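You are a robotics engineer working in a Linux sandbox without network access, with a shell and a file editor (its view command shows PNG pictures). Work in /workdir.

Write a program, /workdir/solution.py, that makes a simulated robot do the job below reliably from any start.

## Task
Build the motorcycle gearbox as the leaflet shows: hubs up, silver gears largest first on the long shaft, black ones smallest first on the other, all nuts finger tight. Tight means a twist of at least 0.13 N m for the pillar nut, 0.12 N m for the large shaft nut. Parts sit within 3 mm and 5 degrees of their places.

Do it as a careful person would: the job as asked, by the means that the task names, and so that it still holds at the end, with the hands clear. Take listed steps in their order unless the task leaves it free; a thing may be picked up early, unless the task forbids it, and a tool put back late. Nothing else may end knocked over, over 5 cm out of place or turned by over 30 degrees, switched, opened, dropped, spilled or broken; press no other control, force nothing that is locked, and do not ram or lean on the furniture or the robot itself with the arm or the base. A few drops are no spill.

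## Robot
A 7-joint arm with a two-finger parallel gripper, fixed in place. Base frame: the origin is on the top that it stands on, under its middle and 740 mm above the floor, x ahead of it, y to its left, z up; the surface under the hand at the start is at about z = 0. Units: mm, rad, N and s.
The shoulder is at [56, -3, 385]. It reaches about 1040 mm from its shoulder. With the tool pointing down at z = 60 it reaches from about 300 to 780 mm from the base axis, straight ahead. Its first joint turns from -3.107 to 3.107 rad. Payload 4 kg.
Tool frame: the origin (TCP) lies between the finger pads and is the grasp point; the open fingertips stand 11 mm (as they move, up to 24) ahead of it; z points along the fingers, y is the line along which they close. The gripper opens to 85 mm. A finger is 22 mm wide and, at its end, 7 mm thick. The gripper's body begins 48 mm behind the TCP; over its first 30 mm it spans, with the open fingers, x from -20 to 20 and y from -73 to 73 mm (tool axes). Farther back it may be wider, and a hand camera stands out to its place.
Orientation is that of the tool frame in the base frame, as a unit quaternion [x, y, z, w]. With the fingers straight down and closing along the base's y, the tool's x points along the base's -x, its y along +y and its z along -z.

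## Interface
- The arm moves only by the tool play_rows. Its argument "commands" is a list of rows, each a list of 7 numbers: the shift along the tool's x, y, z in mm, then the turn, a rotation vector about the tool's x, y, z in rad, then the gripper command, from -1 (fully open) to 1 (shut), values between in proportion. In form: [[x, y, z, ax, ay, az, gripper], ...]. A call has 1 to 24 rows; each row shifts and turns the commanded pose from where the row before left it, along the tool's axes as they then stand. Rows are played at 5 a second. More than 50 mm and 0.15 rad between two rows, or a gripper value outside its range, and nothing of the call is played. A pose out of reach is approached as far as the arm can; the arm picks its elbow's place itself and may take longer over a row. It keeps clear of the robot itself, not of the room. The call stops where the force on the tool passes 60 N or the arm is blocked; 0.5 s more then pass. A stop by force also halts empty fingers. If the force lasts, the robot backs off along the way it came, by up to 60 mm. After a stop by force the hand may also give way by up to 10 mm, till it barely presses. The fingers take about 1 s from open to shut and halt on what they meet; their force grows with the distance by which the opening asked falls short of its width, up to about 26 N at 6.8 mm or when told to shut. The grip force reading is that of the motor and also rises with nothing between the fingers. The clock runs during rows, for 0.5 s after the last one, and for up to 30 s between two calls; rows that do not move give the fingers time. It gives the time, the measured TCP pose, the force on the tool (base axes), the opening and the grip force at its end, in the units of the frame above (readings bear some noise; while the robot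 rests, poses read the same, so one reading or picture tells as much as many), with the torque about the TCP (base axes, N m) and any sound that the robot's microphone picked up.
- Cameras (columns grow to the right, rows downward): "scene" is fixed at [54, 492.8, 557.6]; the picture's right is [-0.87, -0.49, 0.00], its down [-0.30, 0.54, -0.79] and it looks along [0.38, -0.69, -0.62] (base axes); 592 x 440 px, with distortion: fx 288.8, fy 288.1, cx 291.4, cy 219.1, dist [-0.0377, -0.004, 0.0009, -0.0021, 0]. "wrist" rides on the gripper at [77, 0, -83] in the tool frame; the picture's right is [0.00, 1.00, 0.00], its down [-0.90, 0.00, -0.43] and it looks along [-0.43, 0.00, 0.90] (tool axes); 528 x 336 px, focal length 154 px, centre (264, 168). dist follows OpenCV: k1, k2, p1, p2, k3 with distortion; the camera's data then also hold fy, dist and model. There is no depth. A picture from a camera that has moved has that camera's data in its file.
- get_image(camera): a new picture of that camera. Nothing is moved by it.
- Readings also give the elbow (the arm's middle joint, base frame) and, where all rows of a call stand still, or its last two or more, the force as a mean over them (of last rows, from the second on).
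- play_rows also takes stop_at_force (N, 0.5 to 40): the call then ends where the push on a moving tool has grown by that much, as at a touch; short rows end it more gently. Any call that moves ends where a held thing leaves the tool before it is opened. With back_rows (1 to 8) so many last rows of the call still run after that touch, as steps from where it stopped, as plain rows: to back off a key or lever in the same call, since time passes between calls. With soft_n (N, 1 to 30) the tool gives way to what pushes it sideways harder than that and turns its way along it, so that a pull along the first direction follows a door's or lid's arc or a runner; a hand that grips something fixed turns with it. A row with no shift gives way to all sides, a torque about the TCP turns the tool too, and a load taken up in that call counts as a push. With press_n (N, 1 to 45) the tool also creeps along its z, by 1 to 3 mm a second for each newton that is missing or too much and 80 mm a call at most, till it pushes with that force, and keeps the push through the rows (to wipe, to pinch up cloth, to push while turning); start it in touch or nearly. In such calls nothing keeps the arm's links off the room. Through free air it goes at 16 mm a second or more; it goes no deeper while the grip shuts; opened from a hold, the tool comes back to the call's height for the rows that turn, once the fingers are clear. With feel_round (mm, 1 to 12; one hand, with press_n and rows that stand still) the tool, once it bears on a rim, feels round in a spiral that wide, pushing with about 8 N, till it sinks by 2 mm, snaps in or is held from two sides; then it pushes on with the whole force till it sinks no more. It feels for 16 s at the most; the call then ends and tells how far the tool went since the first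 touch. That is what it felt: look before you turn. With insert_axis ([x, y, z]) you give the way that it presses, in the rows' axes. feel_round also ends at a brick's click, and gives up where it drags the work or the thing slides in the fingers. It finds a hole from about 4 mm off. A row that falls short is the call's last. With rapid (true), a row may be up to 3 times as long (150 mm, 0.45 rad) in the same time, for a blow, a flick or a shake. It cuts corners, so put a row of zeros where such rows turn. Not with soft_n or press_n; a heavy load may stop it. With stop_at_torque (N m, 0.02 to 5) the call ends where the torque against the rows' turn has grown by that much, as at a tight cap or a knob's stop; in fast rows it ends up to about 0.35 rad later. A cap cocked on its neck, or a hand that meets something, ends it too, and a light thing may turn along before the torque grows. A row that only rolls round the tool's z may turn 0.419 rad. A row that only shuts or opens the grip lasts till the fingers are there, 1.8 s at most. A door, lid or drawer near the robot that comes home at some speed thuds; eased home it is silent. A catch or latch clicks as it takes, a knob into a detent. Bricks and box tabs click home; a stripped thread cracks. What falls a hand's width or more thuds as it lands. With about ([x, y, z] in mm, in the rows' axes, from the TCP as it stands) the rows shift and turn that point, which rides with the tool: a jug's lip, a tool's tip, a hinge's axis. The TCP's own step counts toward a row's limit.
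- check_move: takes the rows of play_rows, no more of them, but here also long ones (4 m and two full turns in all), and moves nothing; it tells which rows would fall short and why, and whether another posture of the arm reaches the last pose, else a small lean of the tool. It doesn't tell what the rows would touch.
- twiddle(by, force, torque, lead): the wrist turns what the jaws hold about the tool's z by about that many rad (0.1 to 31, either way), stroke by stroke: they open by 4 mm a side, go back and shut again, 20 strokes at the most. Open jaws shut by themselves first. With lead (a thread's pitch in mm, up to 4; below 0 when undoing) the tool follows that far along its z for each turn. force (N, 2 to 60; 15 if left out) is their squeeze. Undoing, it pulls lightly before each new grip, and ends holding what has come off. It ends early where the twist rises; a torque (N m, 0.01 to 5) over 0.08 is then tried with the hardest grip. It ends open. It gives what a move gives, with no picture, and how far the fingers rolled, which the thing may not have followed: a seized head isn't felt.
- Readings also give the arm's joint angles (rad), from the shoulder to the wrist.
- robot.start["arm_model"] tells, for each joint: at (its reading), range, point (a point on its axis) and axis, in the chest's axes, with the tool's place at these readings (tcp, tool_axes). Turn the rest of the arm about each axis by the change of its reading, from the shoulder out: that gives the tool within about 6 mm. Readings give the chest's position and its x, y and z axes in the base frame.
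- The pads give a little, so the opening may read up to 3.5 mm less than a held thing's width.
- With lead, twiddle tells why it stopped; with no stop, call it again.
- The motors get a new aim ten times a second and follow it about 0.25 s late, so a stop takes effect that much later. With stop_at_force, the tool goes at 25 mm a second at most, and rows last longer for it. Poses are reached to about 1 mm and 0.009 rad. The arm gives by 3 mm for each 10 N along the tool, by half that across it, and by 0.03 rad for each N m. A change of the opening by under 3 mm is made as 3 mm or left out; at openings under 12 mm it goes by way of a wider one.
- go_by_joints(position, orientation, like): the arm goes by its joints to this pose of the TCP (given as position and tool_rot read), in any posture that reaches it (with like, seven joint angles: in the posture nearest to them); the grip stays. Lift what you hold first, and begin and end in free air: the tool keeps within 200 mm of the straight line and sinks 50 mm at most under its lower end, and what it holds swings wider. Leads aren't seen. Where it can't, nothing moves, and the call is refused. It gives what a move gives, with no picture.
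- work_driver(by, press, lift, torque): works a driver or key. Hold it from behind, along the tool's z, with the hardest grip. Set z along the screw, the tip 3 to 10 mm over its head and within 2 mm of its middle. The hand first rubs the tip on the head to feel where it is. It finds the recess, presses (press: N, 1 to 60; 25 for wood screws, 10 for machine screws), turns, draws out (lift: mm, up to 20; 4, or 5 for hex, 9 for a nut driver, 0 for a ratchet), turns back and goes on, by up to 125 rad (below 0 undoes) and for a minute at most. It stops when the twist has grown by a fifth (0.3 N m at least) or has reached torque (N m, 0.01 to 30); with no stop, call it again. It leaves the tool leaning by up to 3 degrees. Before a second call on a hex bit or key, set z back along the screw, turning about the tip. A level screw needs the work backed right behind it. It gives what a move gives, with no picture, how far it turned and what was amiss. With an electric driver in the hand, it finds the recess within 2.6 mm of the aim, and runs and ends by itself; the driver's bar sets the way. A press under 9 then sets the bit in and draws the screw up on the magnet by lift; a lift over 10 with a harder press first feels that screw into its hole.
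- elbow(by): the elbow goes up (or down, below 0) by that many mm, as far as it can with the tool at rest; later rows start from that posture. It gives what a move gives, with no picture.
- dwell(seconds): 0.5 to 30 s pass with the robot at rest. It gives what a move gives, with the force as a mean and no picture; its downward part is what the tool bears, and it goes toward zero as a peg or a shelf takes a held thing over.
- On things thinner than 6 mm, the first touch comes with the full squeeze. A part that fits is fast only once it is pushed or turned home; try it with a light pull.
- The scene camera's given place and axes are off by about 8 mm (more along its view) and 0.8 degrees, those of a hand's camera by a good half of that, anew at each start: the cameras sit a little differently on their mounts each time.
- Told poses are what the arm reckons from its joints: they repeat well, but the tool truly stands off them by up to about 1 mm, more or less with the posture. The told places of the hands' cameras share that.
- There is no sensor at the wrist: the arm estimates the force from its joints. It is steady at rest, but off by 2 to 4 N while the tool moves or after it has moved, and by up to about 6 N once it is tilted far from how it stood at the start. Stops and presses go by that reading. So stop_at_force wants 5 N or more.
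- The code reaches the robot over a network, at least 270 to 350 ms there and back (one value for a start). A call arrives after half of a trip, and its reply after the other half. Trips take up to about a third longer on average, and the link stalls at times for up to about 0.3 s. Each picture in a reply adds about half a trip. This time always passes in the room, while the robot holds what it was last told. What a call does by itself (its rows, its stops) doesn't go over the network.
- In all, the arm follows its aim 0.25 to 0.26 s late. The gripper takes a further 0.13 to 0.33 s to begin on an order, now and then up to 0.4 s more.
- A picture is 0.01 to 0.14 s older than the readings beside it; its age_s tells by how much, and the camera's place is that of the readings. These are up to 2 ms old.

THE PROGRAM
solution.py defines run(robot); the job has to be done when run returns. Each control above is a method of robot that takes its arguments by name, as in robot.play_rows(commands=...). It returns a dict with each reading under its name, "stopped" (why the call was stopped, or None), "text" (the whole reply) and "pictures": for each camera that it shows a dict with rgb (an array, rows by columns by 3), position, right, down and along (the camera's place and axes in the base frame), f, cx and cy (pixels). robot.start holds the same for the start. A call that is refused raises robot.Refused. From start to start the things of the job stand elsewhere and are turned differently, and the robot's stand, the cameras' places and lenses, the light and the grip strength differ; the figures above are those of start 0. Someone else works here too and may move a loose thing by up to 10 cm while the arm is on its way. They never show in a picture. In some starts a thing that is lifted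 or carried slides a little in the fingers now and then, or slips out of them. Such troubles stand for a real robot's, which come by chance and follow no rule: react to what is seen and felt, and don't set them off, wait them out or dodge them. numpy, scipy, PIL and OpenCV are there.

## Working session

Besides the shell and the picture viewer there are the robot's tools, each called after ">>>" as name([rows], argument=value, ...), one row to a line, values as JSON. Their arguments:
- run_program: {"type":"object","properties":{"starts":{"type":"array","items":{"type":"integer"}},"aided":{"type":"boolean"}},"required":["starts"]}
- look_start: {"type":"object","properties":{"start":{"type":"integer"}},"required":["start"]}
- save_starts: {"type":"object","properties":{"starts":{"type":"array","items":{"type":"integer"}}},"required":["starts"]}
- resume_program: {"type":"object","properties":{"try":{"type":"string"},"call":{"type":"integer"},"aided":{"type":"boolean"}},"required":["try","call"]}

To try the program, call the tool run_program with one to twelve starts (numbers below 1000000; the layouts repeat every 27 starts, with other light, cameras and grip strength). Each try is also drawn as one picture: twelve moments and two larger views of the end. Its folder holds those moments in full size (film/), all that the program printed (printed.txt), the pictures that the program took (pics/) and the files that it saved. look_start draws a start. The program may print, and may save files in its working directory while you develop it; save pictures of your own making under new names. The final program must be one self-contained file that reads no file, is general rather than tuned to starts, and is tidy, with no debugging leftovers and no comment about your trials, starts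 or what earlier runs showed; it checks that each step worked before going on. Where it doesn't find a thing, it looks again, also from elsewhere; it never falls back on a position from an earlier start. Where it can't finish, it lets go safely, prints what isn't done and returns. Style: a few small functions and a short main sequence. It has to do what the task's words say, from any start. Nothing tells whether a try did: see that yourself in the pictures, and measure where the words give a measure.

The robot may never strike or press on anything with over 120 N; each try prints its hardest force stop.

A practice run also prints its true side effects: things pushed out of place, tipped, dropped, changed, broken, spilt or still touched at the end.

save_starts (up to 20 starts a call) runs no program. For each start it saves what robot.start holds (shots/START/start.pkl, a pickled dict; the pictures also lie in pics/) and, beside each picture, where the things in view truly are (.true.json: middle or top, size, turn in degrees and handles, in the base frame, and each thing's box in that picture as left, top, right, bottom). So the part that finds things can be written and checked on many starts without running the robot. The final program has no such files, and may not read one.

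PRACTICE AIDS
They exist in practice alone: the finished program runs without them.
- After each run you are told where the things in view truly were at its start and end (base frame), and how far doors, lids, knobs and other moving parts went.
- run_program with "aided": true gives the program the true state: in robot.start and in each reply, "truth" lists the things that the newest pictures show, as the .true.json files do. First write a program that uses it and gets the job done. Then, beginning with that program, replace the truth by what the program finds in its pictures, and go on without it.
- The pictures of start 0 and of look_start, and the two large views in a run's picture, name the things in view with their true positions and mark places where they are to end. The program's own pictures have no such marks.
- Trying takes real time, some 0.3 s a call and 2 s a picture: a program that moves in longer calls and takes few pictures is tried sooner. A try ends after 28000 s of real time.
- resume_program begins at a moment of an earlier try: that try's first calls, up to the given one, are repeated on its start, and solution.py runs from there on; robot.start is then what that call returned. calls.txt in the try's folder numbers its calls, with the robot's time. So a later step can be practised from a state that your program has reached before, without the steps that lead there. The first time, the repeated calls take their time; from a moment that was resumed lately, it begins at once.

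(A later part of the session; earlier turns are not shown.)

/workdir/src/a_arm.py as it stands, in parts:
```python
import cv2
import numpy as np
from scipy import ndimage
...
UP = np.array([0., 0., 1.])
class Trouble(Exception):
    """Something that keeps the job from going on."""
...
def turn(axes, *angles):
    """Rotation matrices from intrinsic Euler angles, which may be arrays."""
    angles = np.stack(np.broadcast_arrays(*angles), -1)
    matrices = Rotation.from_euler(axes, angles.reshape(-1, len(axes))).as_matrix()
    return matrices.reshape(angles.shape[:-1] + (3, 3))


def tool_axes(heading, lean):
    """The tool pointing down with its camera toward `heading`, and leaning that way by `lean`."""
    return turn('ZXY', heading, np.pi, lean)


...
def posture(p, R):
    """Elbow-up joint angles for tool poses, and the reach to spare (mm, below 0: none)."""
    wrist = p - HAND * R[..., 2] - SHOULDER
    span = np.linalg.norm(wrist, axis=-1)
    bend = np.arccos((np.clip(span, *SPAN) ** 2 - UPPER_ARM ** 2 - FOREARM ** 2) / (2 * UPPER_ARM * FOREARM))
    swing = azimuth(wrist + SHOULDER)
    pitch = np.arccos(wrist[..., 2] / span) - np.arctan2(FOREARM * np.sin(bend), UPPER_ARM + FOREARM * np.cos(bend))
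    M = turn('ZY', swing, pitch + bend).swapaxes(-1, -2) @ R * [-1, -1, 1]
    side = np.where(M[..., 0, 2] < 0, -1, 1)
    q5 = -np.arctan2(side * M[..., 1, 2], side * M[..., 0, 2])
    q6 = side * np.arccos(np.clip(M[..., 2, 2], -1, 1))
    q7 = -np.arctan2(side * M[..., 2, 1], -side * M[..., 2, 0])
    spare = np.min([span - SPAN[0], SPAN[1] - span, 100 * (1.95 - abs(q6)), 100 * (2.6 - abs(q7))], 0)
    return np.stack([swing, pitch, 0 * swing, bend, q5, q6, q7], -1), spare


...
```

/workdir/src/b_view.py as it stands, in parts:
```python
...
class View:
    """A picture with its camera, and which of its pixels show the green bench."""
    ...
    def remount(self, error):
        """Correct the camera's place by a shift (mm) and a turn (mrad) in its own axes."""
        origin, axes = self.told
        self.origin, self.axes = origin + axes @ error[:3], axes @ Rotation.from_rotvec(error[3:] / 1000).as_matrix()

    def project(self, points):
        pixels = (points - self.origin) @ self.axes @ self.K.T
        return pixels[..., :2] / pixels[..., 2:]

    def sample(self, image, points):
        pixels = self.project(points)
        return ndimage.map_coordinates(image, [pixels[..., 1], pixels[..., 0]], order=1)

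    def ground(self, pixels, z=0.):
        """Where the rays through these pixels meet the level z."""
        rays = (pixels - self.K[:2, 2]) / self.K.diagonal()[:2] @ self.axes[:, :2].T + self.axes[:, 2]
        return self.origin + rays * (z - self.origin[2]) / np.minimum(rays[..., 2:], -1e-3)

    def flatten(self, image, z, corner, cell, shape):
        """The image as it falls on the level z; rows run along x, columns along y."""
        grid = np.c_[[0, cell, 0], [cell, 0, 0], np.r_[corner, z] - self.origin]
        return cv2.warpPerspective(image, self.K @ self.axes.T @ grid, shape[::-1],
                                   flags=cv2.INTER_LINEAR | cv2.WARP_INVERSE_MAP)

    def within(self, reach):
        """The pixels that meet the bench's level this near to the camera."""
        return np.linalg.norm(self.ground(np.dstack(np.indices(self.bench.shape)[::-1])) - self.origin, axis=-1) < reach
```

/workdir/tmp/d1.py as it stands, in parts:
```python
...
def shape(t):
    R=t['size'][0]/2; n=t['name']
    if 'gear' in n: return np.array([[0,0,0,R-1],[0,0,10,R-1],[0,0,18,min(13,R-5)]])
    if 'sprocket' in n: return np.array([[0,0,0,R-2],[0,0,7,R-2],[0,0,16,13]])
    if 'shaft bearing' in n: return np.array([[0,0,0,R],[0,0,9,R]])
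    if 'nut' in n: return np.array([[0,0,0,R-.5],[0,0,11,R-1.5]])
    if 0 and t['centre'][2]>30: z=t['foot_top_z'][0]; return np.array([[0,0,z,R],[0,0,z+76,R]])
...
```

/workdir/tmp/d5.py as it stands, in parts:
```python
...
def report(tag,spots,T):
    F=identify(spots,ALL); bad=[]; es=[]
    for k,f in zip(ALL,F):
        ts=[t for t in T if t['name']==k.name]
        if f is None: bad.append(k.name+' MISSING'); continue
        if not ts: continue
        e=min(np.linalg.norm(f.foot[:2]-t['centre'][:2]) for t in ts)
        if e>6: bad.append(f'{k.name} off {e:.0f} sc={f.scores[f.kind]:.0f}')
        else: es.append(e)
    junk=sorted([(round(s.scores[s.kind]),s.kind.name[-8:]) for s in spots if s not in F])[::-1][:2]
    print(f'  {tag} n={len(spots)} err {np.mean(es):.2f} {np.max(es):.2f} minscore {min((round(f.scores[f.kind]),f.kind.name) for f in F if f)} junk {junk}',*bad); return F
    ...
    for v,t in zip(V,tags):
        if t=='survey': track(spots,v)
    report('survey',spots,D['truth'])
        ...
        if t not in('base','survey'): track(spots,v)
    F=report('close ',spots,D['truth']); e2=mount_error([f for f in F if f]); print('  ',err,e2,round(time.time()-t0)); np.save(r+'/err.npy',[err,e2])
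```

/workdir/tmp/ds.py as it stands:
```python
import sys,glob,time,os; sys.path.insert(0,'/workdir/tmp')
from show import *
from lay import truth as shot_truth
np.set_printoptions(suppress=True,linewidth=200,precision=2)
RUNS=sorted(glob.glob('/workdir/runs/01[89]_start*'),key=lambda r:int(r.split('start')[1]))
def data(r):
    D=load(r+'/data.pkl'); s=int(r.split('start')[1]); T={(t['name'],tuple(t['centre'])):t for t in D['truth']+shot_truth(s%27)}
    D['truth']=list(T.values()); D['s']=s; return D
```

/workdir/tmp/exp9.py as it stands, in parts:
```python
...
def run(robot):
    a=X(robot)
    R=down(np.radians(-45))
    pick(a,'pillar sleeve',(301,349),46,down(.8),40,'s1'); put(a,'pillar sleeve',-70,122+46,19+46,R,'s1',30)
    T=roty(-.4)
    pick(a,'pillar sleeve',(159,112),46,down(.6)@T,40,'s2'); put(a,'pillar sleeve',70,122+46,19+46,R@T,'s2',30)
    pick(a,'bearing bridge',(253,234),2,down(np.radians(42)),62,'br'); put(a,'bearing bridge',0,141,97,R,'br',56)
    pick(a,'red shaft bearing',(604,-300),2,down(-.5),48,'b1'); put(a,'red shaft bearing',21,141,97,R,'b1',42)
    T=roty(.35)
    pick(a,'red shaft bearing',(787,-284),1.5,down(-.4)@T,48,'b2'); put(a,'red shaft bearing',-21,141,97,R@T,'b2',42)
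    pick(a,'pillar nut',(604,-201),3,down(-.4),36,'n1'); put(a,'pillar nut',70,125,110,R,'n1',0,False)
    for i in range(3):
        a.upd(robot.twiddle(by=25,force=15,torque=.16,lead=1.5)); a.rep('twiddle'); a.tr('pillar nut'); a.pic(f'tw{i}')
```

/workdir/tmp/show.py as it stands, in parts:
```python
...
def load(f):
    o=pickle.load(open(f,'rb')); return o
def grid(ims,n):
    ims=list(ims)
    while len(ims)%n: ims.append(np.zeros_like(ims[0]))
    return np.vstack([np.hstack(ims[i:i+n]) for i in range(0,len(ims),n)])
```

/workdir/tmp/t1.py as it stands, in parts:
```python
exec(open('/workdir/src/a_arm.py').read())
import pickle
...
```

View /workdir/tmp/a.png

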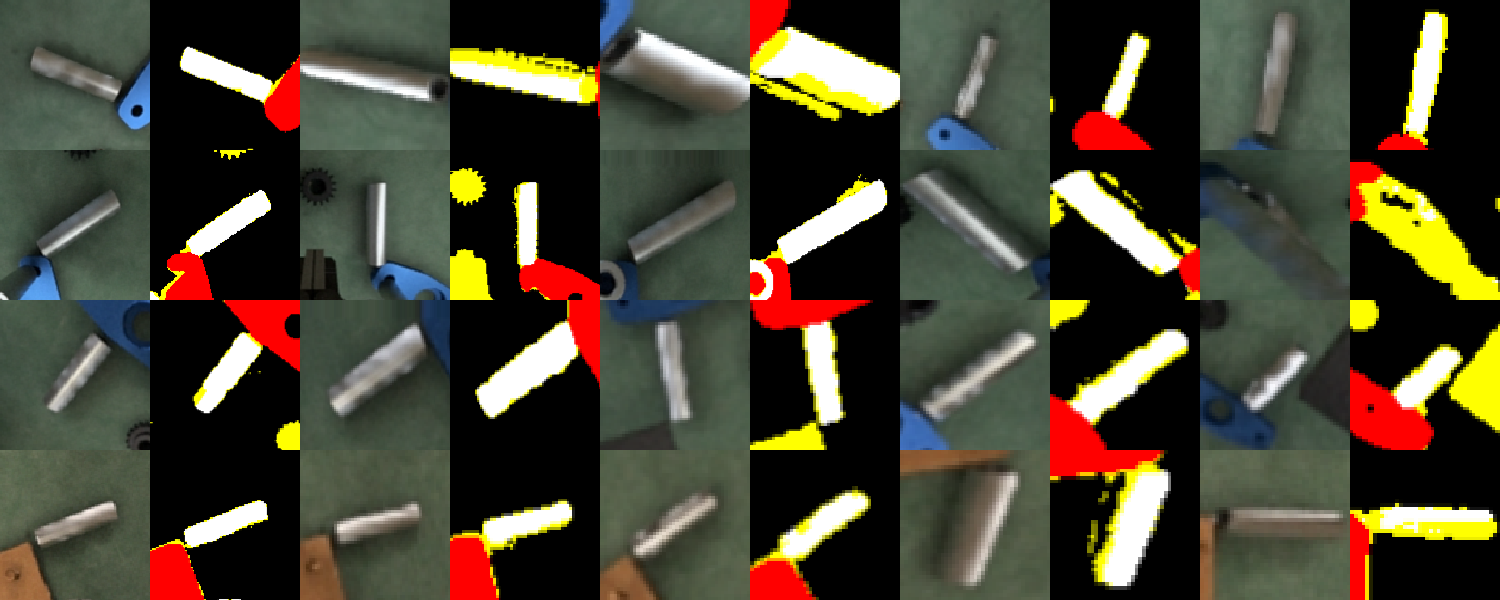

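```bash
cd /workdir; cat > src/c_parts.py <<'E'


# ---------------------------------------------------------------- the parts

def circle(count):
    return level(np.linspace(0, 2 * np.pi, count, endpoint=False))


def stack(*discs):
    return [(0, 0, z, radius) for z, radius in discs]


class Kind:
    """A part. Its shape is the hull of level discs (x, y, z, radius); it is gripped across `width`,
    with the fingertips no lower than `floor`."""

    def __init__(self, name, discs, colour, width, floor, teeth=0):
        self.name, self.discs, self.colour = name, np.array(discs, float), colour
        self.width, self.floor, self.teeth = width, floor, teeth
        self.radius = np.max(np.hypot(*self.discs[:, :2].T) + self.discs[:, 3])
        self.height = self.discs[:, 2].max()
        points = self.discs[:, None, :3] + self.discs[:, None, 3:] * np.vstack([COMPASS, COMPASS[::2] / 2])
        self.points = points.reshape(-1, 3)[np.unique(points.reshape(-1, 3) // 4, axis=0, return_index=True)[1]]

    def balls(self, foot, yaw):
        return np.c_[foot + self.points @ turn('Z', yaw).T, np.full(len(self.points), .5)]


def gear(name, teeth, colour, shadow):
    hub = min(13, teeth - 3)
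    return Kind(name, stack((-shadow, teeth + 1), (10, teeth + 1), (18, hub)), colour, 2 * hub, 10.8, teeth)


COMPASS = circle(24)
# Colours: brightness, green over red, green over blue, all set against the bench; then the edge's blur (px).
SILVER, STEEL, BLACK = (.68, -.2, -.14, -.1), (.15, -.21, -.14, .1), (-.58, -.19, -.12, -.45)
BRASS, RED, BLUE, POLISHED = (.38, -.34, .25, 1.2), (.47, -.48, -.09, .3), (.3, .22, -.62, .5), (.9, -.19, -.14, -.6)
SILVER_GEARS = [gear(f'{size} silver gear', teeth, SILVER, -1)
                for size, teeth in (('largest', 30), ('large', 26), ('small', 22), ('smallest', 18))]
BLACK_GEARS = [gear(f'{size} black gear', teeth, BLACK, teeth / 8)
               for size, teeth in (('smallest', 12), ('small', 16), ('large', 20), ('largest', 24))]
SPROCKET = Kind('front sprocket', stack((0, 29.5), (4.5, 29.5), (16, 13)), STEEL, 26, 9, 14)
BEARING = Kind('shaft bearing', stack((3.5, 16), (9, 16)), RED, 32, 2)
PILLAR_NUT = Kind('pillar nut', stack((-2, 10), (11, 9)), BRASS, 17, 3)
SHAFT_NUT = Kind('large shaft nut', stack((-2.5, 13), (11, 12)), BLACK, 22, 3)
BRIDGE = Kind('bearing bridge', [(x, 0, z, np.interp(abs(x), [21, 70], [22.5, 14])) for x in range(-70, 71, 7) for z in (0, 12)],
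              BLUE, 45, 2.5)
SLEEVE = Kind('pillar sleeve', stack(*((z, 9.5) for z in np.linspace(0, 76, 9))), POLISHED, 19, 52)
LYING = Kind('pillar sleeve', [(x, 9.5 * y, 9.5 + 9.5 * z, 0) for x in np.linspace(-38, 38, 9) for y, z, _ in circle(12)],
             POLISHED, 19, 2)
ROUND = [*SILVER_GEARS, *BLACK_GEARS, SPROCKET, BEARING, PILLAR_NUT, SHAFT_NUT]


def fit_outline(view, pixels, kind):
    """Lay a kind's shape over a patch of pixels: its foot, its yaw, and how far size and shape are off (px)."""
    support = (view.ground(cv2.convexHull(pixels)[:, 0]) @ COMPASS.T).max(0)
    foot, yaw = 2 * support @ COMPASS / len(COMPASS), np.angle(support @ (COMPASS @ [1, 1j, 0]) ** 2) / 2
    scale = view.origin[2] / (view.origin[2] - kind.discs[:, 2:3])
    for _ in range(4):
        arms = kind.discs[:, :2] @ level(yaw + np.array([0, np.pi / 2]))
        reach = (view.origin + (foot + arms - view.origin) * scale) @ COMPASS.T + kind.discs[:, 3:] * scale
        outer, misses = reach.argmax(0), support - reach.max(0)
        slopes = scale[outer] * np.c_[COMPASS[:, :2], np.cross(arms[outer], COMPASS)[:, 2], np.ones(len(COMPASS))]
        step = np.linalg.lstsq(slopes, misses, rcond=None)[0]
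        foot, yaw = foot + [*step[:2], 0], yaw + step[2]
    pixel = np.linalg.norm(foot - view.origin) / view.f
    return foot, yaw, step[3] / pixel, np.std(misses - slopes @ step) / pixel


def toothing(view, foot, kind):
    """How plainly the rim shows just this kind's number of teeth."""
    rim = foot + 7 * UP + np.array([(kind.radius - inset) * circle(128) for inset in (0, 1, 2)])
    power = abs(np.fft.rfft(view.sample(view.light, rim).mean(0))) ** 2
    return np.clip(np.sqrt(power[kind.teeth] / (np.delete(power, kind.teeth)[8:33].mean() + 1e-6)) - 2, 0, 4)


def patches(view, mask):
    """The pixels (column, row) of each patch of the mask that is wholly in view."""
    inside = ndimage.binary_erosion(view.within(750))
    labels, _ = ndimage.label(mask, np.ones((3, 3)))
    for label, box in enumerate(ndimage.find_objects(labels), 1):
        pixels = np.argwhere(labels[box] == label) + [box[0].start, box[1].start]
        if len(pixels) > 15 and inside[tuple(pixels.T)].all():
            yield pixels[:, ::-1].astype('i4')


def guess_patch(view, pixels, kinds, slack):
    """What a patch could be, by colour, size, shape and teeth: {kind: (score, foot, yaw)}."""
    tone, tint = view.tone[pixels[:, 1], pixels[:, 0]], view.tint[pixels[:, 1], pixels[:, 0]]
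    colour = np.array([np.percentile(tone, 85), max(np.percentile(tint[:, 0], 10), -.5), np.median(tint[:, 1])])
    guesses = {}
    for kind in kinds:
        score = 14 - np.sum(((colour - kind.colour[:3]) / [.27, .08, .08] / slack) ** 2)
        if score > 0:
            foot, yaw, size, shape = fit_outline(view, pixels, kind)
            score -= (((size - kind.colour[3]) / .55) ** 2 + (shape / .5) ** 2) / slack ** 2
        if score > 0:
            guesses[kind] = score + (2 * toothing(view, foot, kind) if kind.teeth else 0), foot, yaw
    return guesses


def outlined_parts(view):
    plain = ~view.bench & ~ndimage.binary_dilation(ndimage.binary_opening(view.blue) | view.wood, iterations=2)
    bright = ndimage.binary_opening(plain & (view.tone > .1) & (view.tint[..., 0] > -.33) & (view.tint[..., 1] < 0))
    return [guess_patch(view, pixels, kinds, slack)
            for mask, kinds, slack in ((plain, ROUND, 1), (view.blue, [BRIDGE], 2), (bright, [LYING], 2))
            for pixels in patches(view, mask)]


def standing_sleeves(view):
    """A standing sleeve mirrors the bench: all that shows is the ring of its top, round a dark bore."""
    cell = max(view.origin[2] - SLEEVE.height, 150) / 280
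    corner = view.origin[:2] - 250 * cell
    clear = ndimage.binary_erosion(view.within(600) & ~view.fingers, iterations=6).astype('u1')
    light, clear = (view.flatten(image, SLEEVE.height, corner, cell, (501, 501)) for image in (view.light, clear))
    light, bore = (cv2.GaussianBlur(light, (0, 0), blur / cell) for blur in (.8, 1.7))
    ring, outside = (np.array([cv2.warpAffine(light, np.c_[np.eye(2), way[:2] * radius / cell], light.shape)
                               for way in circle(12)]) for radius in (7.7, 12.5))
    rim = (ring - outside).mean(0)
    match = np.minimum(np.sort(ring, 0)[1] - bore, 3 * rim) * clear
    window = np.argwhere(np.ones((2 * int(3 / cell) + 1,) * 2)) - int(3 / cell)
    for peak in np.argwhere((match > .3) & (match == ndimage.maximum_filter(match, int(20 / cell)))):
        near = np.clip(peak + window, 0, 500)
        weights = np.maximum(rim[tuple(near.T)] - .8 * rim[tuple(near.T)].max(), 0)
        yield {SLEEVE: (min(15 * match[tuple(peak)], 12), np.r_[corner + cell * weights @ near / weights.sum(), 0], 0.)}


class Spot:
    """A place on the bench where something has been seen, and what it may be."""

    def __init__(self, family):
        self.family, self.scores, self.sightings = family, {}, []
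        self.kind = self.foot = self.yaw = None

    def add(self, view, guesses):
        trust = .1 if SLEEVE in guesses and not self.sightings else 1
        self.sightings.append((view, guesses))
        for kind, (score, foot, _) in guesses.items():
            nearness = 300 / max(np.linalg.norm(foot - view.origin), 200)
            self.scores[kind] = self.scores.get(kind, 0) + trust * score * nearness ** 2
        self.settle(max(self.scores, key=self.scores.get))

    def settle(self, kind):
        """Take it for this kind, and place it by the latest close sighting, else by the closest."""
        origins, feet, yaws = map(np.array, zip(*((view.origin, *guesses[kind][1:])
                                                  for view, guesses in self.sightings[::-1] if kind in guesses)))
        best = np.maximum(np.linalg.norm(feet - origins, axis=1), 260).argmin()
        if kind is SLEEVE:  # it may stand on something flat
            rays = feet + kind.height * UP - origins
            tries = [feet + rays * rise / rays[:, 2:] for rise in (0, 6, 12)]
            feet = min(tries, key=lambda hits: abs(hits - np.median(hits, 0)).mean() + hits[0, 2] / 50)
        self.kind, self.foot, self.yaw = kind, feet[best], yaws[best]

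    def check(self, view):
        """Doubt the spot if a picture that should show it doesn't; False if it shows bare bench there."""
        probes = self.foot + self.kind.height * UP + np.vstack([r * circle(8) for r in np.linspace(3, .8 * self.kind.radius, 4)])
        ray = probes.mean(0) - view.origin
        if self.sightings[-1][0] is view or ray @ view.axes[:, 2] < 50 or np.linalg.norm(ray) > 600:
            return True
        if view.sample(~view.fingers, probes).all() and ray[2] < -.8 * max(np.linalg.norm(ray), 120):
            self.scores = {kind: .7 * score for kind, score in self.scores.items()}
        return not view.sample(view.bench, probes).all()


def track(spots, view):
    """The spots, brought up to date with a picture."""
    for guesses in filter(None, (*outlined_parts(view), *standing_sleeves(view))):
        kind = max(guesses, key=lambda kind: guesses[kind][0])
        family = ROUND if kind in ROUND else kind
        near = [s for s in spots if s.family is family and np.linalg.norm((s.foot - guesses[kind][1])[:2]) < 15]
        spots = spots + [Spot(family)] * (not near)
        (near or spots)[-1].add(view, guesses)
    return [spot for spot in spots if spot.check(view)]


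def identify(spots, wanted):
    """Share the spots out among the wanted kinds; None where no spot fits."""
    forms = [[LYING if kind is SLEEVE and spot.family is LYING else kind for spot in spots] for kind in wanted]
    scores = np.array([[spot.scores.get(form, 0) for form, spot in zip(row, spots)] + [3.5] * len(wanted) for row in forms])
    found = [None] * len(wanted)
    for row, column in zip(*linear_sum_assignment(np.log(scores + 1), maximize=True)) if wanted else ():
        if column < len(spots):
            found[row] = spots[column]
            found[row].settle(forms[row][column])
    return found


def mount_error(spots):
    """The error of the hand camera's mount that makes all sightings of each part agree best."""
    sightings = [(index, view, guesses[spot.kind][1] + 6 * UP) for index, spot in enumerate(spots)
                 for view, guesses in spot.sightings if spot.kind in guesses and spot.kind in ROUND]
    if not sightings:
        raise Trouble('no parts in sight')
    part, views, points = zip(*sightings)
    origins, axes = map(np.array, zip(*(view.told for view in views)))
    rays = np.array([(point - view.origin) @ view.axes for view, point in zip(views, points)])
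    weights = 1 / (.3 + (np.linalg.norm(rays, axis=1, keepdims=True) / 400) ** 2)
    share = np.equal.outer(part, part) * weights.T ** 2

    def misses(error):
        starts = origins + axes @ error[:3]
        ways = np.einsum('nij,nj->ni', axes, Rotation.from_rotvec(error[3:] / 1000).apply(rays))
        hits = (starts + ways * (6 - starts[:, 2:]) / ways[:, 2:])[:, :2]
        return np.r_[(weights * (hits - share @ hits / share.sum(1, keepdims=True))).ravel(), error / 10]
    return least_squares(misses, np.zeros(6), loss='soft_l1', f_scale=.7).x


def locate_base(views, rough):
    """The middle of the red plate and the heading from there to the long shaft; None if it isn't there."""
    corner, red, bench = rough[:2] - 200, 1e-6, 1e-6
    for view in views:
        weight = (300 / np.linalg.norm(view.origin - rough)) ** 4 * view.within(650)
        reds, greens = ([view.flatten((mask * weight).astype('f4'), z, corner, 1, (400, 400)) for z in (0, 6)]
                        for mask in (view.red, view.bench))
        red, bench = red + np.minimum(*reds), bench + np.maximum(*greens)
    labels, count = ndimage.label(ndimage.binary_opening(bench < red + .02, iterations=3))
    if not count:
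        return None
    plate = labels == 1 + np.argmax(ndimage.sum(red, labels, np.arange(count) + 1))
    middle, sides, angle = cv2.minAreaRect(np.argwhere(plate).astype('i4'))

    def read(image, pose, offsets):
        places = pose[0] + 1j * pose[1] + offsets * np.exp(1j * pose[2])
        return ndimage.map_coordinates(image, [places.real, places.imag], order=1)

    edges = np.r_[np.linspace(-110, 110, 45) + 55j, 117 + 1j * np.linspace(-50, 50, 21)]
    outward = np.where(edges.real < 117, 1j, 1)
    edges, outward = np.r_[edges, -edges], np.r_[outward, -outward]
    share = ndimage.gaussian_filter(bench / (red + bench), 1.5)
    fit = least_squares(lambda pose: read(share, pose, edges + pose[3] * outward) - .5,
                        [*middle, np.radians(angle + 90 * (sides[1] > sides[0])), 1],
                        x_scale=[1, 1, .01, 1], loss='soft_l1', f_scale=.1)
    if np.median(abs(fit.fun)) > .2 or abs(fit.x[3]) > 3 or read(red, fit.x, edges - 4 * outward).mean() < .05:
        return None
    flanks = (np.arange(25, 55) + np.array([[44j], [-44j]])).ravel()  # the casting is wider by the long shaft
    return np.r_[corner + fit.x[:2], 0], fit.x[2] + np.pi * (read(red, fit.x, flanks).sum() > read(red, fit.x, -flanks).sum())
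E
python - <<'E'
s=open('/workdir/src/a_arm.py').read()
s=s.replace('''def tool_axes(''','''def level(heading):
    return np.stack([np.cos(heading), np.sin(heading), np.zeros_like(heading)], -1)


def tool_axes(''').replace("100 * (2.6 - abs(q7))","100 * (2.9 - abs(q7))")
s=s.replace("import cv2\n","from collections import namedtuple\n\nimport cv2\n")
open('/workdir/src/a_arm.py','w').write(s)
s=open('/workdir/src/b_view.py').read()
s=s.replace("order=1)\n\n    def ground","order=int(image.dtype != bool))\n\n    def ground")
open('/workdir/src/b_view.py','w').write(s)
E
python - <<'E'
s=open('/workdir/tmp/d5.py').read()
s=s.replace("ts=[t for t in T if t['name']==k.name]","ts=[t for t in T if t['name'].endswith(k.name)]").replace("track(spots,v)","spots=track(spots,v)").replace("if e>6:","if e>(13 if 'survey' in tag else 5):")
s=s.replace("else: es.append(e)","""else: es.append(e)
        if f.kind is SLEEVE and 'survey' not in tag and abs(f.foot[2]-min(ts,key=lambda t:np.linalg.norm(f.foot[:2]-t['centre'][:2]))['foot_top_z'][0])>1: bad.append(f'sleeve z {f.foot[2]}')""")
s=s.replace("; print('  ',err,e2,round(time.time()-t0))","")
open('/workdir/tmp/d5.py','w').write(s)
E
python tmp/d5.py
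```

```text
109 11
  survey n=65 err 4.26 6.08 minscore (7, 'small silver gear') junk [(11, 'r sleeve'), (9, 'r sleeve')] pillar sleeve off 510 sc=13
  calib  n=82 err 0.92 3.21 minscore (7, 'small silver gear') junk [(11, 'r sleeve'), (11, 'r sleeve')] pillar sleeve off 502 sc=16
  close  n=93 err 0.70 1.85 minscore (38, 'small silver gear') junk [(11, 'r sleeve'), (8, 'r sleeve')]
111 12
  survey n=95 err 2.31 3.70 minscore (10, 'pillar sleeve') junk [(8, 'r sleeve'), (7, 'r sleeve')]
  calib  n=106 err 2.92 4.79 minscore (21, 'pillar sleeve') junk [(15, 'r sleeve'), (10, 'r sleeve')] pillar sleeve off 224 sc=21 sleeve z 0.0
  close  n=113 err 2.56 3.70 minscore (37, 'pillar sleeve') junk [(24, 'r sleeve'), (11, 'r sleeve')]
112 12
  survey n=52 err 2.07 4.37 minscore (7, 'smallest black gear') junk [(11, 'r sleeve'), (8, 'r sleeve')] pillar sleeve off 535 sc=16
  calib  n=71 err 0.88 1.67 minscore (15, 'pillar sleeve') junk [(10, 'r sleeve'), (9, 'r sleeve')] pillar sleeve off 426 sc=15
  close  n=89 err 1.06 2.16 minscore (38, 'small black gear') junk [(10, 'r sleeve'), (9, 'r sleeve')]
114 10
  survey n=57 err 5.18 8.37 minscore (6, 'pillar sleeve') junk [(5, 'r sleeve'), (4, 'r sleeve')] pillar sleeve off 723 sc=6
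  calib  n=82 err 0.99 2.29 minscore (10, 'large shaft nut') junk [(10, 'r sleeve'), (10, 'r sleeve')] pillar sleeve off 499 sc=14 pillar sleeve off 220 sc=11
  close  n=94 err 1.43 2.54 minscore (31, 'large shaft nut') junk [(10, 'r sleeve'), (7, 'r sleeve')]
115 11
  survey n=66 err 3.84 7.94 minscore (9, 'shaft bearing') junk [(7, 'ver gear'), (6, 'sprocket')] pillar sleeve off 366 sc=15
  calib  n=89 err 1.63 3.02 minscore (14, 'shaft bearing') junk [(17, 'r sleeve'), (15, 'r sleeve')]
  close  n=105 err 1.68 2.54 minscore (55, 'large silver gear') junk [(17, 'r sleeve'), (11, 'r sleeve')]
116 11
  survey n=70 err 4.63 7.73 minscore (15, 'bearing bridge') junk [(12, 'r sleeve'), (9, 'r sleeve')]
  calib  n=82 err 1.92 3.02 minscore (27, 'large black gear') junk [(15, 'r sleeve'), (14, 'r sleeve')]
  close  n=98 err 1.55 3.41 minscore (34, 'bearing bridge') junk [(12, 'r sleeve'), (11, 'r sleeve')]
118 10
  survey n=67 err 2.74 5.14 minscore (10, 'pillar sleeve') junk [(7, 'r sleeve'), (5, 'r sleeve')]
  calib  n=81 err 1.24 2.12 minscore (12, 'pillar sleeve') junk [(10, 'r sleeve'), (9, 'r sleeve')] pillar sleeve off 295 sc=12 sleeve z 0.0
  close  n=93 err 1.03 2.12 minscore (79, 'small black gear') junk [(6, 'r sleeve'), (6, 'r sleeve')] pillar sleeve off 12 sc=85
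120 12
  survey n=62 err 2.46 5.49 minscore (10, 'largest black gear') junk [(10, 'r sleeve'), (8, 'r sleeve')] pillar sleeve off 107 sc=17
  calib  n=72 err 1.76 3.62 minscore (26, 'smallest black gear') junk [(19, 'r sleeve'), (9, 'r sleeve')]
  close  n=83 err 1.52 2.90 minscore (70, 'largest black gear') junk [(12, 'r sleeve'), (11, 'r sleeve')] pillar sleeve off 13 sc=129
121 11
  survey n=65 err 4.09 6.02 minscore (5, 'large black gear') junk [(5, 'r sleeve'), (4, 'r sleeve')] pillar sleeve off 379 sc=11
  calib  n=71 err 0.95 2.54 minscore (10, 'pillar sleeve') junk [(7, 'r sleeve'), (6, 'r sleeve')] pillar sleeve off 365 sc=10 bearing bridge off 8 sc=47
  close  n=103 err 0.74 1.31 minscore (32, 'pillar sleeve') junk [(8, 'r sleeve'), (8, 'r sleeve')]
124 10
  survey n=57 err 3.63 6.47 minscore (10, 'pillar sleeve') junk [(6, 'r sleeve'), (5, 'r sleeve')]
  calib  n=73 err 1.38 1.93 minscore (12, 'pillar sleeve') junk [(11, 'r sleeve'), (10, 'r sleeve')] pillar sleeve off 577 sc=17
  close  n=92 err 1.36 2.22 minscore (46, 'large black gear') junk [(16, 'r sleeve'), (12, 'r sleeve')]
126 12
  survey n=68 err 7.99 10.66 minscore (8, 'smallest black gear') junk [(8, 'haft nut'), (5, 'ver gear')] pillar sleeve off 601 sc=11
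  calib  n=61 err 1.29 3.32 minscore (15, 'pillar sleeve') junk [(9, 'r sleeve'), (9, 'r sleeve')] pillar sleeve off 596 sc=15
  close  n=90 err 0.79 1.49 minscore (49, 'pillar sleeve') junk [(14, 'r sleeve'), (7, 'r sleeve')]
130 13
  survey n=64 err 7.54 9.90 minscore (5, 'pillar sleeve') junk [(5, 'r sleeve'), (4, 'haft nut')] pillar sleeve off 421 sc=5
  calib  n=56 err 1.26 2.20 minscore (18, 'large silver gear') junk [(12, 'r sleeve'), (8, 'r sleeve')]
  close  n=73 err 1.21 2.41 minscore (41, 'large silver gear') junk [(21, 'ver gear'), (8, 'r sleeve')]
```

```bash
cd /workdir; cat > tmp/d13.py <<'E'
from d5 import *
ims=[]
for r in RUNS:
    D=data(r); err=np.load(r+'/err.npy')[0]; spots=[]
    for w in D['views']:
        if w['tag'] in('base','survey'): v=View(w['pic']); v.remount(err); spots=track(spots,v)
    S=sorted([s for s in spots if s.family is not ROUND and s.family is not BRIDGE],key=lambda s:-s.scores[s.kind])[:6]
    for s in S:
        real=min(np.linalg.norm(s.foot[:2]-t['centre'][:2]) for t in D['truth'] if 'sleeve' in t['name'])<14
        v,g=s.sightings[-1]; c=g[s.kind][1]+UP*s.kind.height; u=v.project(c); n=int(153*120/np.linalg.norm(c-v.origin))
        im=cv2.resize(cv2.getRectSubPix(v.rgb,(n,n),tuple(map(float,u))),(125,125))[...,::-1].astype('u1').copy()
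        cv2.putText(im,f"{'L' if s.kind is LYING else 'R'} {s.scores[s.kind]:.0f} n{len(s.sightings)}",(2,14),0,.5,(0,255,0) if real else (0,0,255),2); ims.append(im)
cv2.imwrite('tmp/a.png',grid(ims,12))
E
python tmp/d13.py
```

```text
(no output)
```

View /workdir/tmp/a.png

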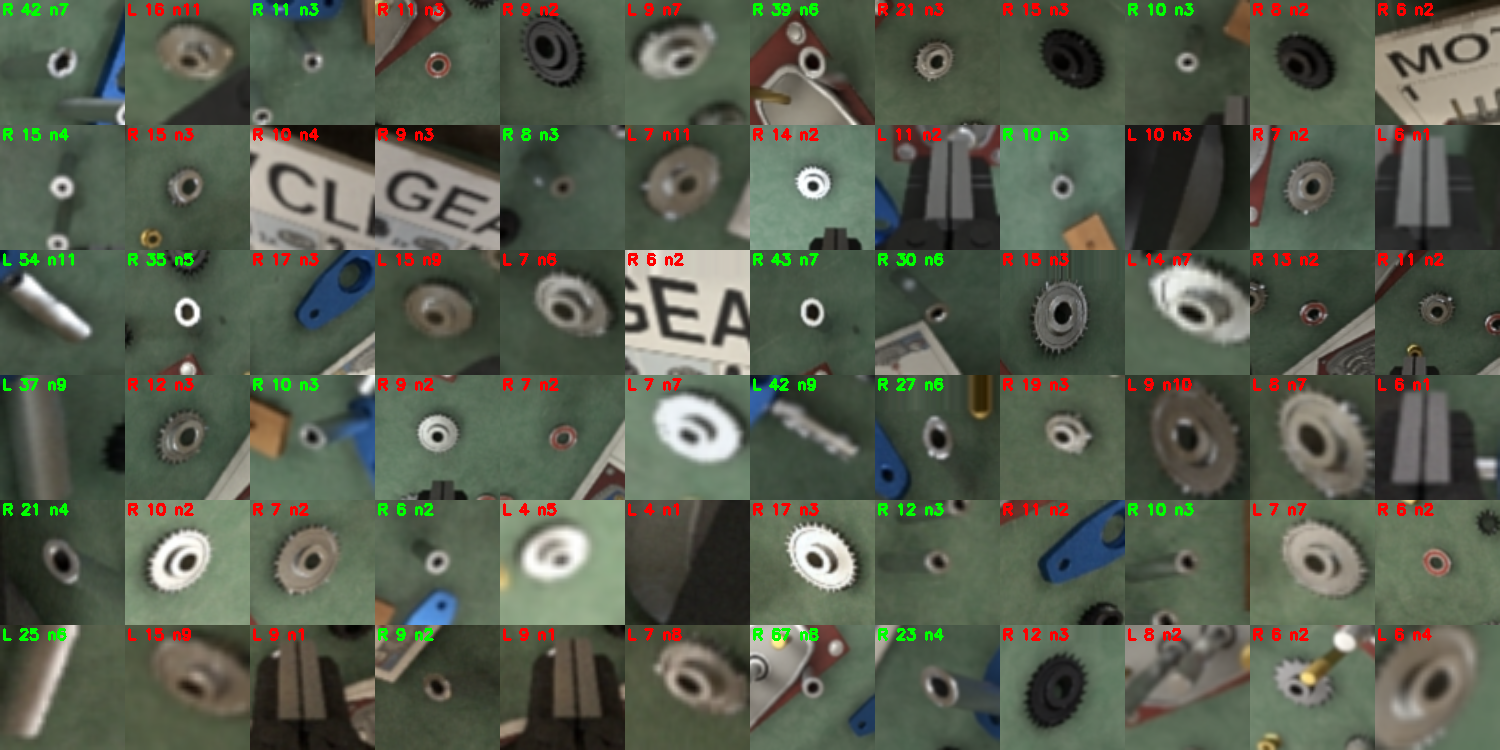

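```bash
cd /workdir; ls; ls src tmp; wc -l src/*; cat src/a_arm.py
```

```text
pics
runs
shots
solution.py
src
start0
tmp
src:
a_arm.py
b_view.py
c_parts.py
d_space.py

tmp:
a.png
b.png
cal.py
cal13.npy
cal2.py
cal3.py
cal4.py
cal67.npy
cal94.npy
col.py
collect.py
d1.py
d10.py
d11.py
d12.py
d13.py
d2.py
d3.py
d4.py
d5.py
d6.py
d7.py
d8.py
d9.py
dense.py
ds.py
exp9.py
geo.py
k13.npy
k67.npy
k94.npy
kin.py
lay.py
lib0.py
m0.png
m18.png
m9.png
meas.py
mont.py
rows.pkl
short.py
show.py
sol_collect.py
t1.py
tab.py
v.py
  118 src/a_arm.py
   58 src/b_view.py
  236 src/c_parts.py
   87 src/d_space.py
  499 total
from collections import namedtuple

import cv2
import numpy as np
from scipy import ndimage
from scipy.optimize import least_squares, linear_sum_assignment
from scipy.spatial.transform import Rotation

UP = np.array([0., 0., 1.])


class Trouble(Exception):
    """Something that keeps the job from going on."""


# ---------------------------------------------------------------- the arm

SHOULDER = np.array([60., 0., 385.])
UPPER_ARM, FOREARM, HAND = 420.8, 314.4, 309.6
SPAN = (248., 728.)         # usable distances from shoulder to wrist
TIP = 24.                   # nearly shut fingertips stand this far ahead of the TCP
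CAMERA = np.array([77., 0., -83.])


def turn(axes, *angles):
    """Rotation matrices from intrinsic Euler angles, which may be arrays."""
    angles = np.stack(np.broadcast_arrays(*angles), -1)
    matrices = Rotation.from_euler(axes, angles.reshape(-1, len(axes))).as_matrix()
    return matrices.reshape(angles.shape[:-1] + (3, 3))


def level(heading):
    return np.stack([np.cos(heading), np.sin(heading), np.zeros_like(heading)], -1)


def tool_axes(heading, lean):
    """The tool pointing down with its camera toward `heading`, and leaning that way by `lean`."""
    return turn('ZXY', heading, np.pi, lean)


def azimuth(point):
    return np.arctan2(point[..., 1] - SHOULDER[1], point[..., 0] - SHOULDER[0])


def posture(p, R):
    """Elbow-up joint angles for tool poses, and the reach to spare (mm, below 0: none)."""
    wrist = p - HAND * R[..., 2] - SHOULDER
    span = np.linalg.norm(wrist, axis=-1)
    bend = np.arccos((np.clip(span, *SPAN) ** 2 - UPPER_ARM ** 2 - FOREARM ** 2) / (2 * UPPER_ARM * FOREARM))
    swing = azimuth(wrist + SHOULDER)
    pitch = np.arccos(wrist[..., 2] / span) - np.arctan2(FOREARM * np.sin(bend), UPPER_ARM + FOREARM * np.cos(bend))
    M = turn('ZY', swing, pitch + bend).swapaxes(-1, -2) @ R * [-1, -1, 1]
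    side = np.where(M[..., 0, 2] < 0, -1, 1)
    q5 = -np.arctan2(side * M[..., 1, 2], side * M[..., 0, 2])
    q6 = side * np.arccos(np.clip(M[..., 2, 2], -1, 1))
    q7 = -np.arctan2(side * M[..., 2, 1], -side * M[..., 2, 0])
    spare = np.min([span - SPAN[0], SPAN[1] - span, 100 * (1.95 - abs(q6)), 100 * (2.9 - abs(q7))], 0)
    return np.stack([swing, pitch, 0 * swing, bend, q5, q6, q7], -1), spare


def pose_at(q):
    """Tool position, tool axes and elbow for joint angles."""
    upper = turn('ZYZ', q[..., 0], q[..., 1], -q[..., 2])
    fore = upper @ turn('YZ', q[..., 3], -q[..., 4])
    R = fore @ turn('YZ', q[..., 5], np.pi - q[..., 6])
    elbow = SHOULDER + UPPER_ARM * upper[..., 2]
    return elbow + FOREARM * fore[..., 2] + HAND * R[..., 2], R, elbow


class Arm:
    """The robot's controls in the base frame. Keeps the commanded pose (p, R), which rows start from."""

    def __init__(self, robot):
        self.robot, self.now, self.opening = robot, robot.start, 85.
        self.p, self.R = self.measured()

    def measured(self):
        return np.array(self.now['position']), Rotation.from_quat(self.now['tool_rot']).as_matrix()

    def joints(self):
        return np.array(self.now['joint angles'])

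    def width(self):
        return self.now['gripper_width']

    def arrived(self, p, R):
        """Note where a call meant to end; False if it ended early."""
        done = not self.now['stopped'] and np.linalg.norm(self.measured()[0] - p) < 3
        self.p, self.R = (p, R) if done else self.measured()
        return done

    def follow(self, poses, **options):
        """Play one row to each of the poses."""
        rows, (p, R) = [], (self.p, self.R)
        for next_p, next_R in poses:
            rotation = Rotation.from_matrix(R.T @ next_R).as_rotvec()
            rows.append([*map(float, R.T @ (next_p - p)), *map(float, rotation), 1 - self.opening / 42.5])
            p, R = next_p, next_R
        self.now = self.robot.play_rows(commands=rows, **options)
        return self.arrived(p, R)

    def line(self, goal, **options):
        """Move straight, without turning."""
        count = int(np.linalg.norm(goal - self.p) / 40) + 1
        return self.follow([(p, self.R) for p in np.linspace(self.p, goal, count + 1)[1:]], **options)

    def jaws(self, opening):
        self.opening = float(np.clip(opening, 0, 85))
        self.follow([(self.p, self.R)])

    def by_joints(self, p, R):
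        try:
            self.now = self.robot.go_by_joints(position=p.tolist(), like=posture(p, R)[0].tolist(),
                                               orientation=Rotation.from_matrix(R).as_quat().tolist())
        except self.robot.Refused:
            return False
        return self.arrived(p, R)
```

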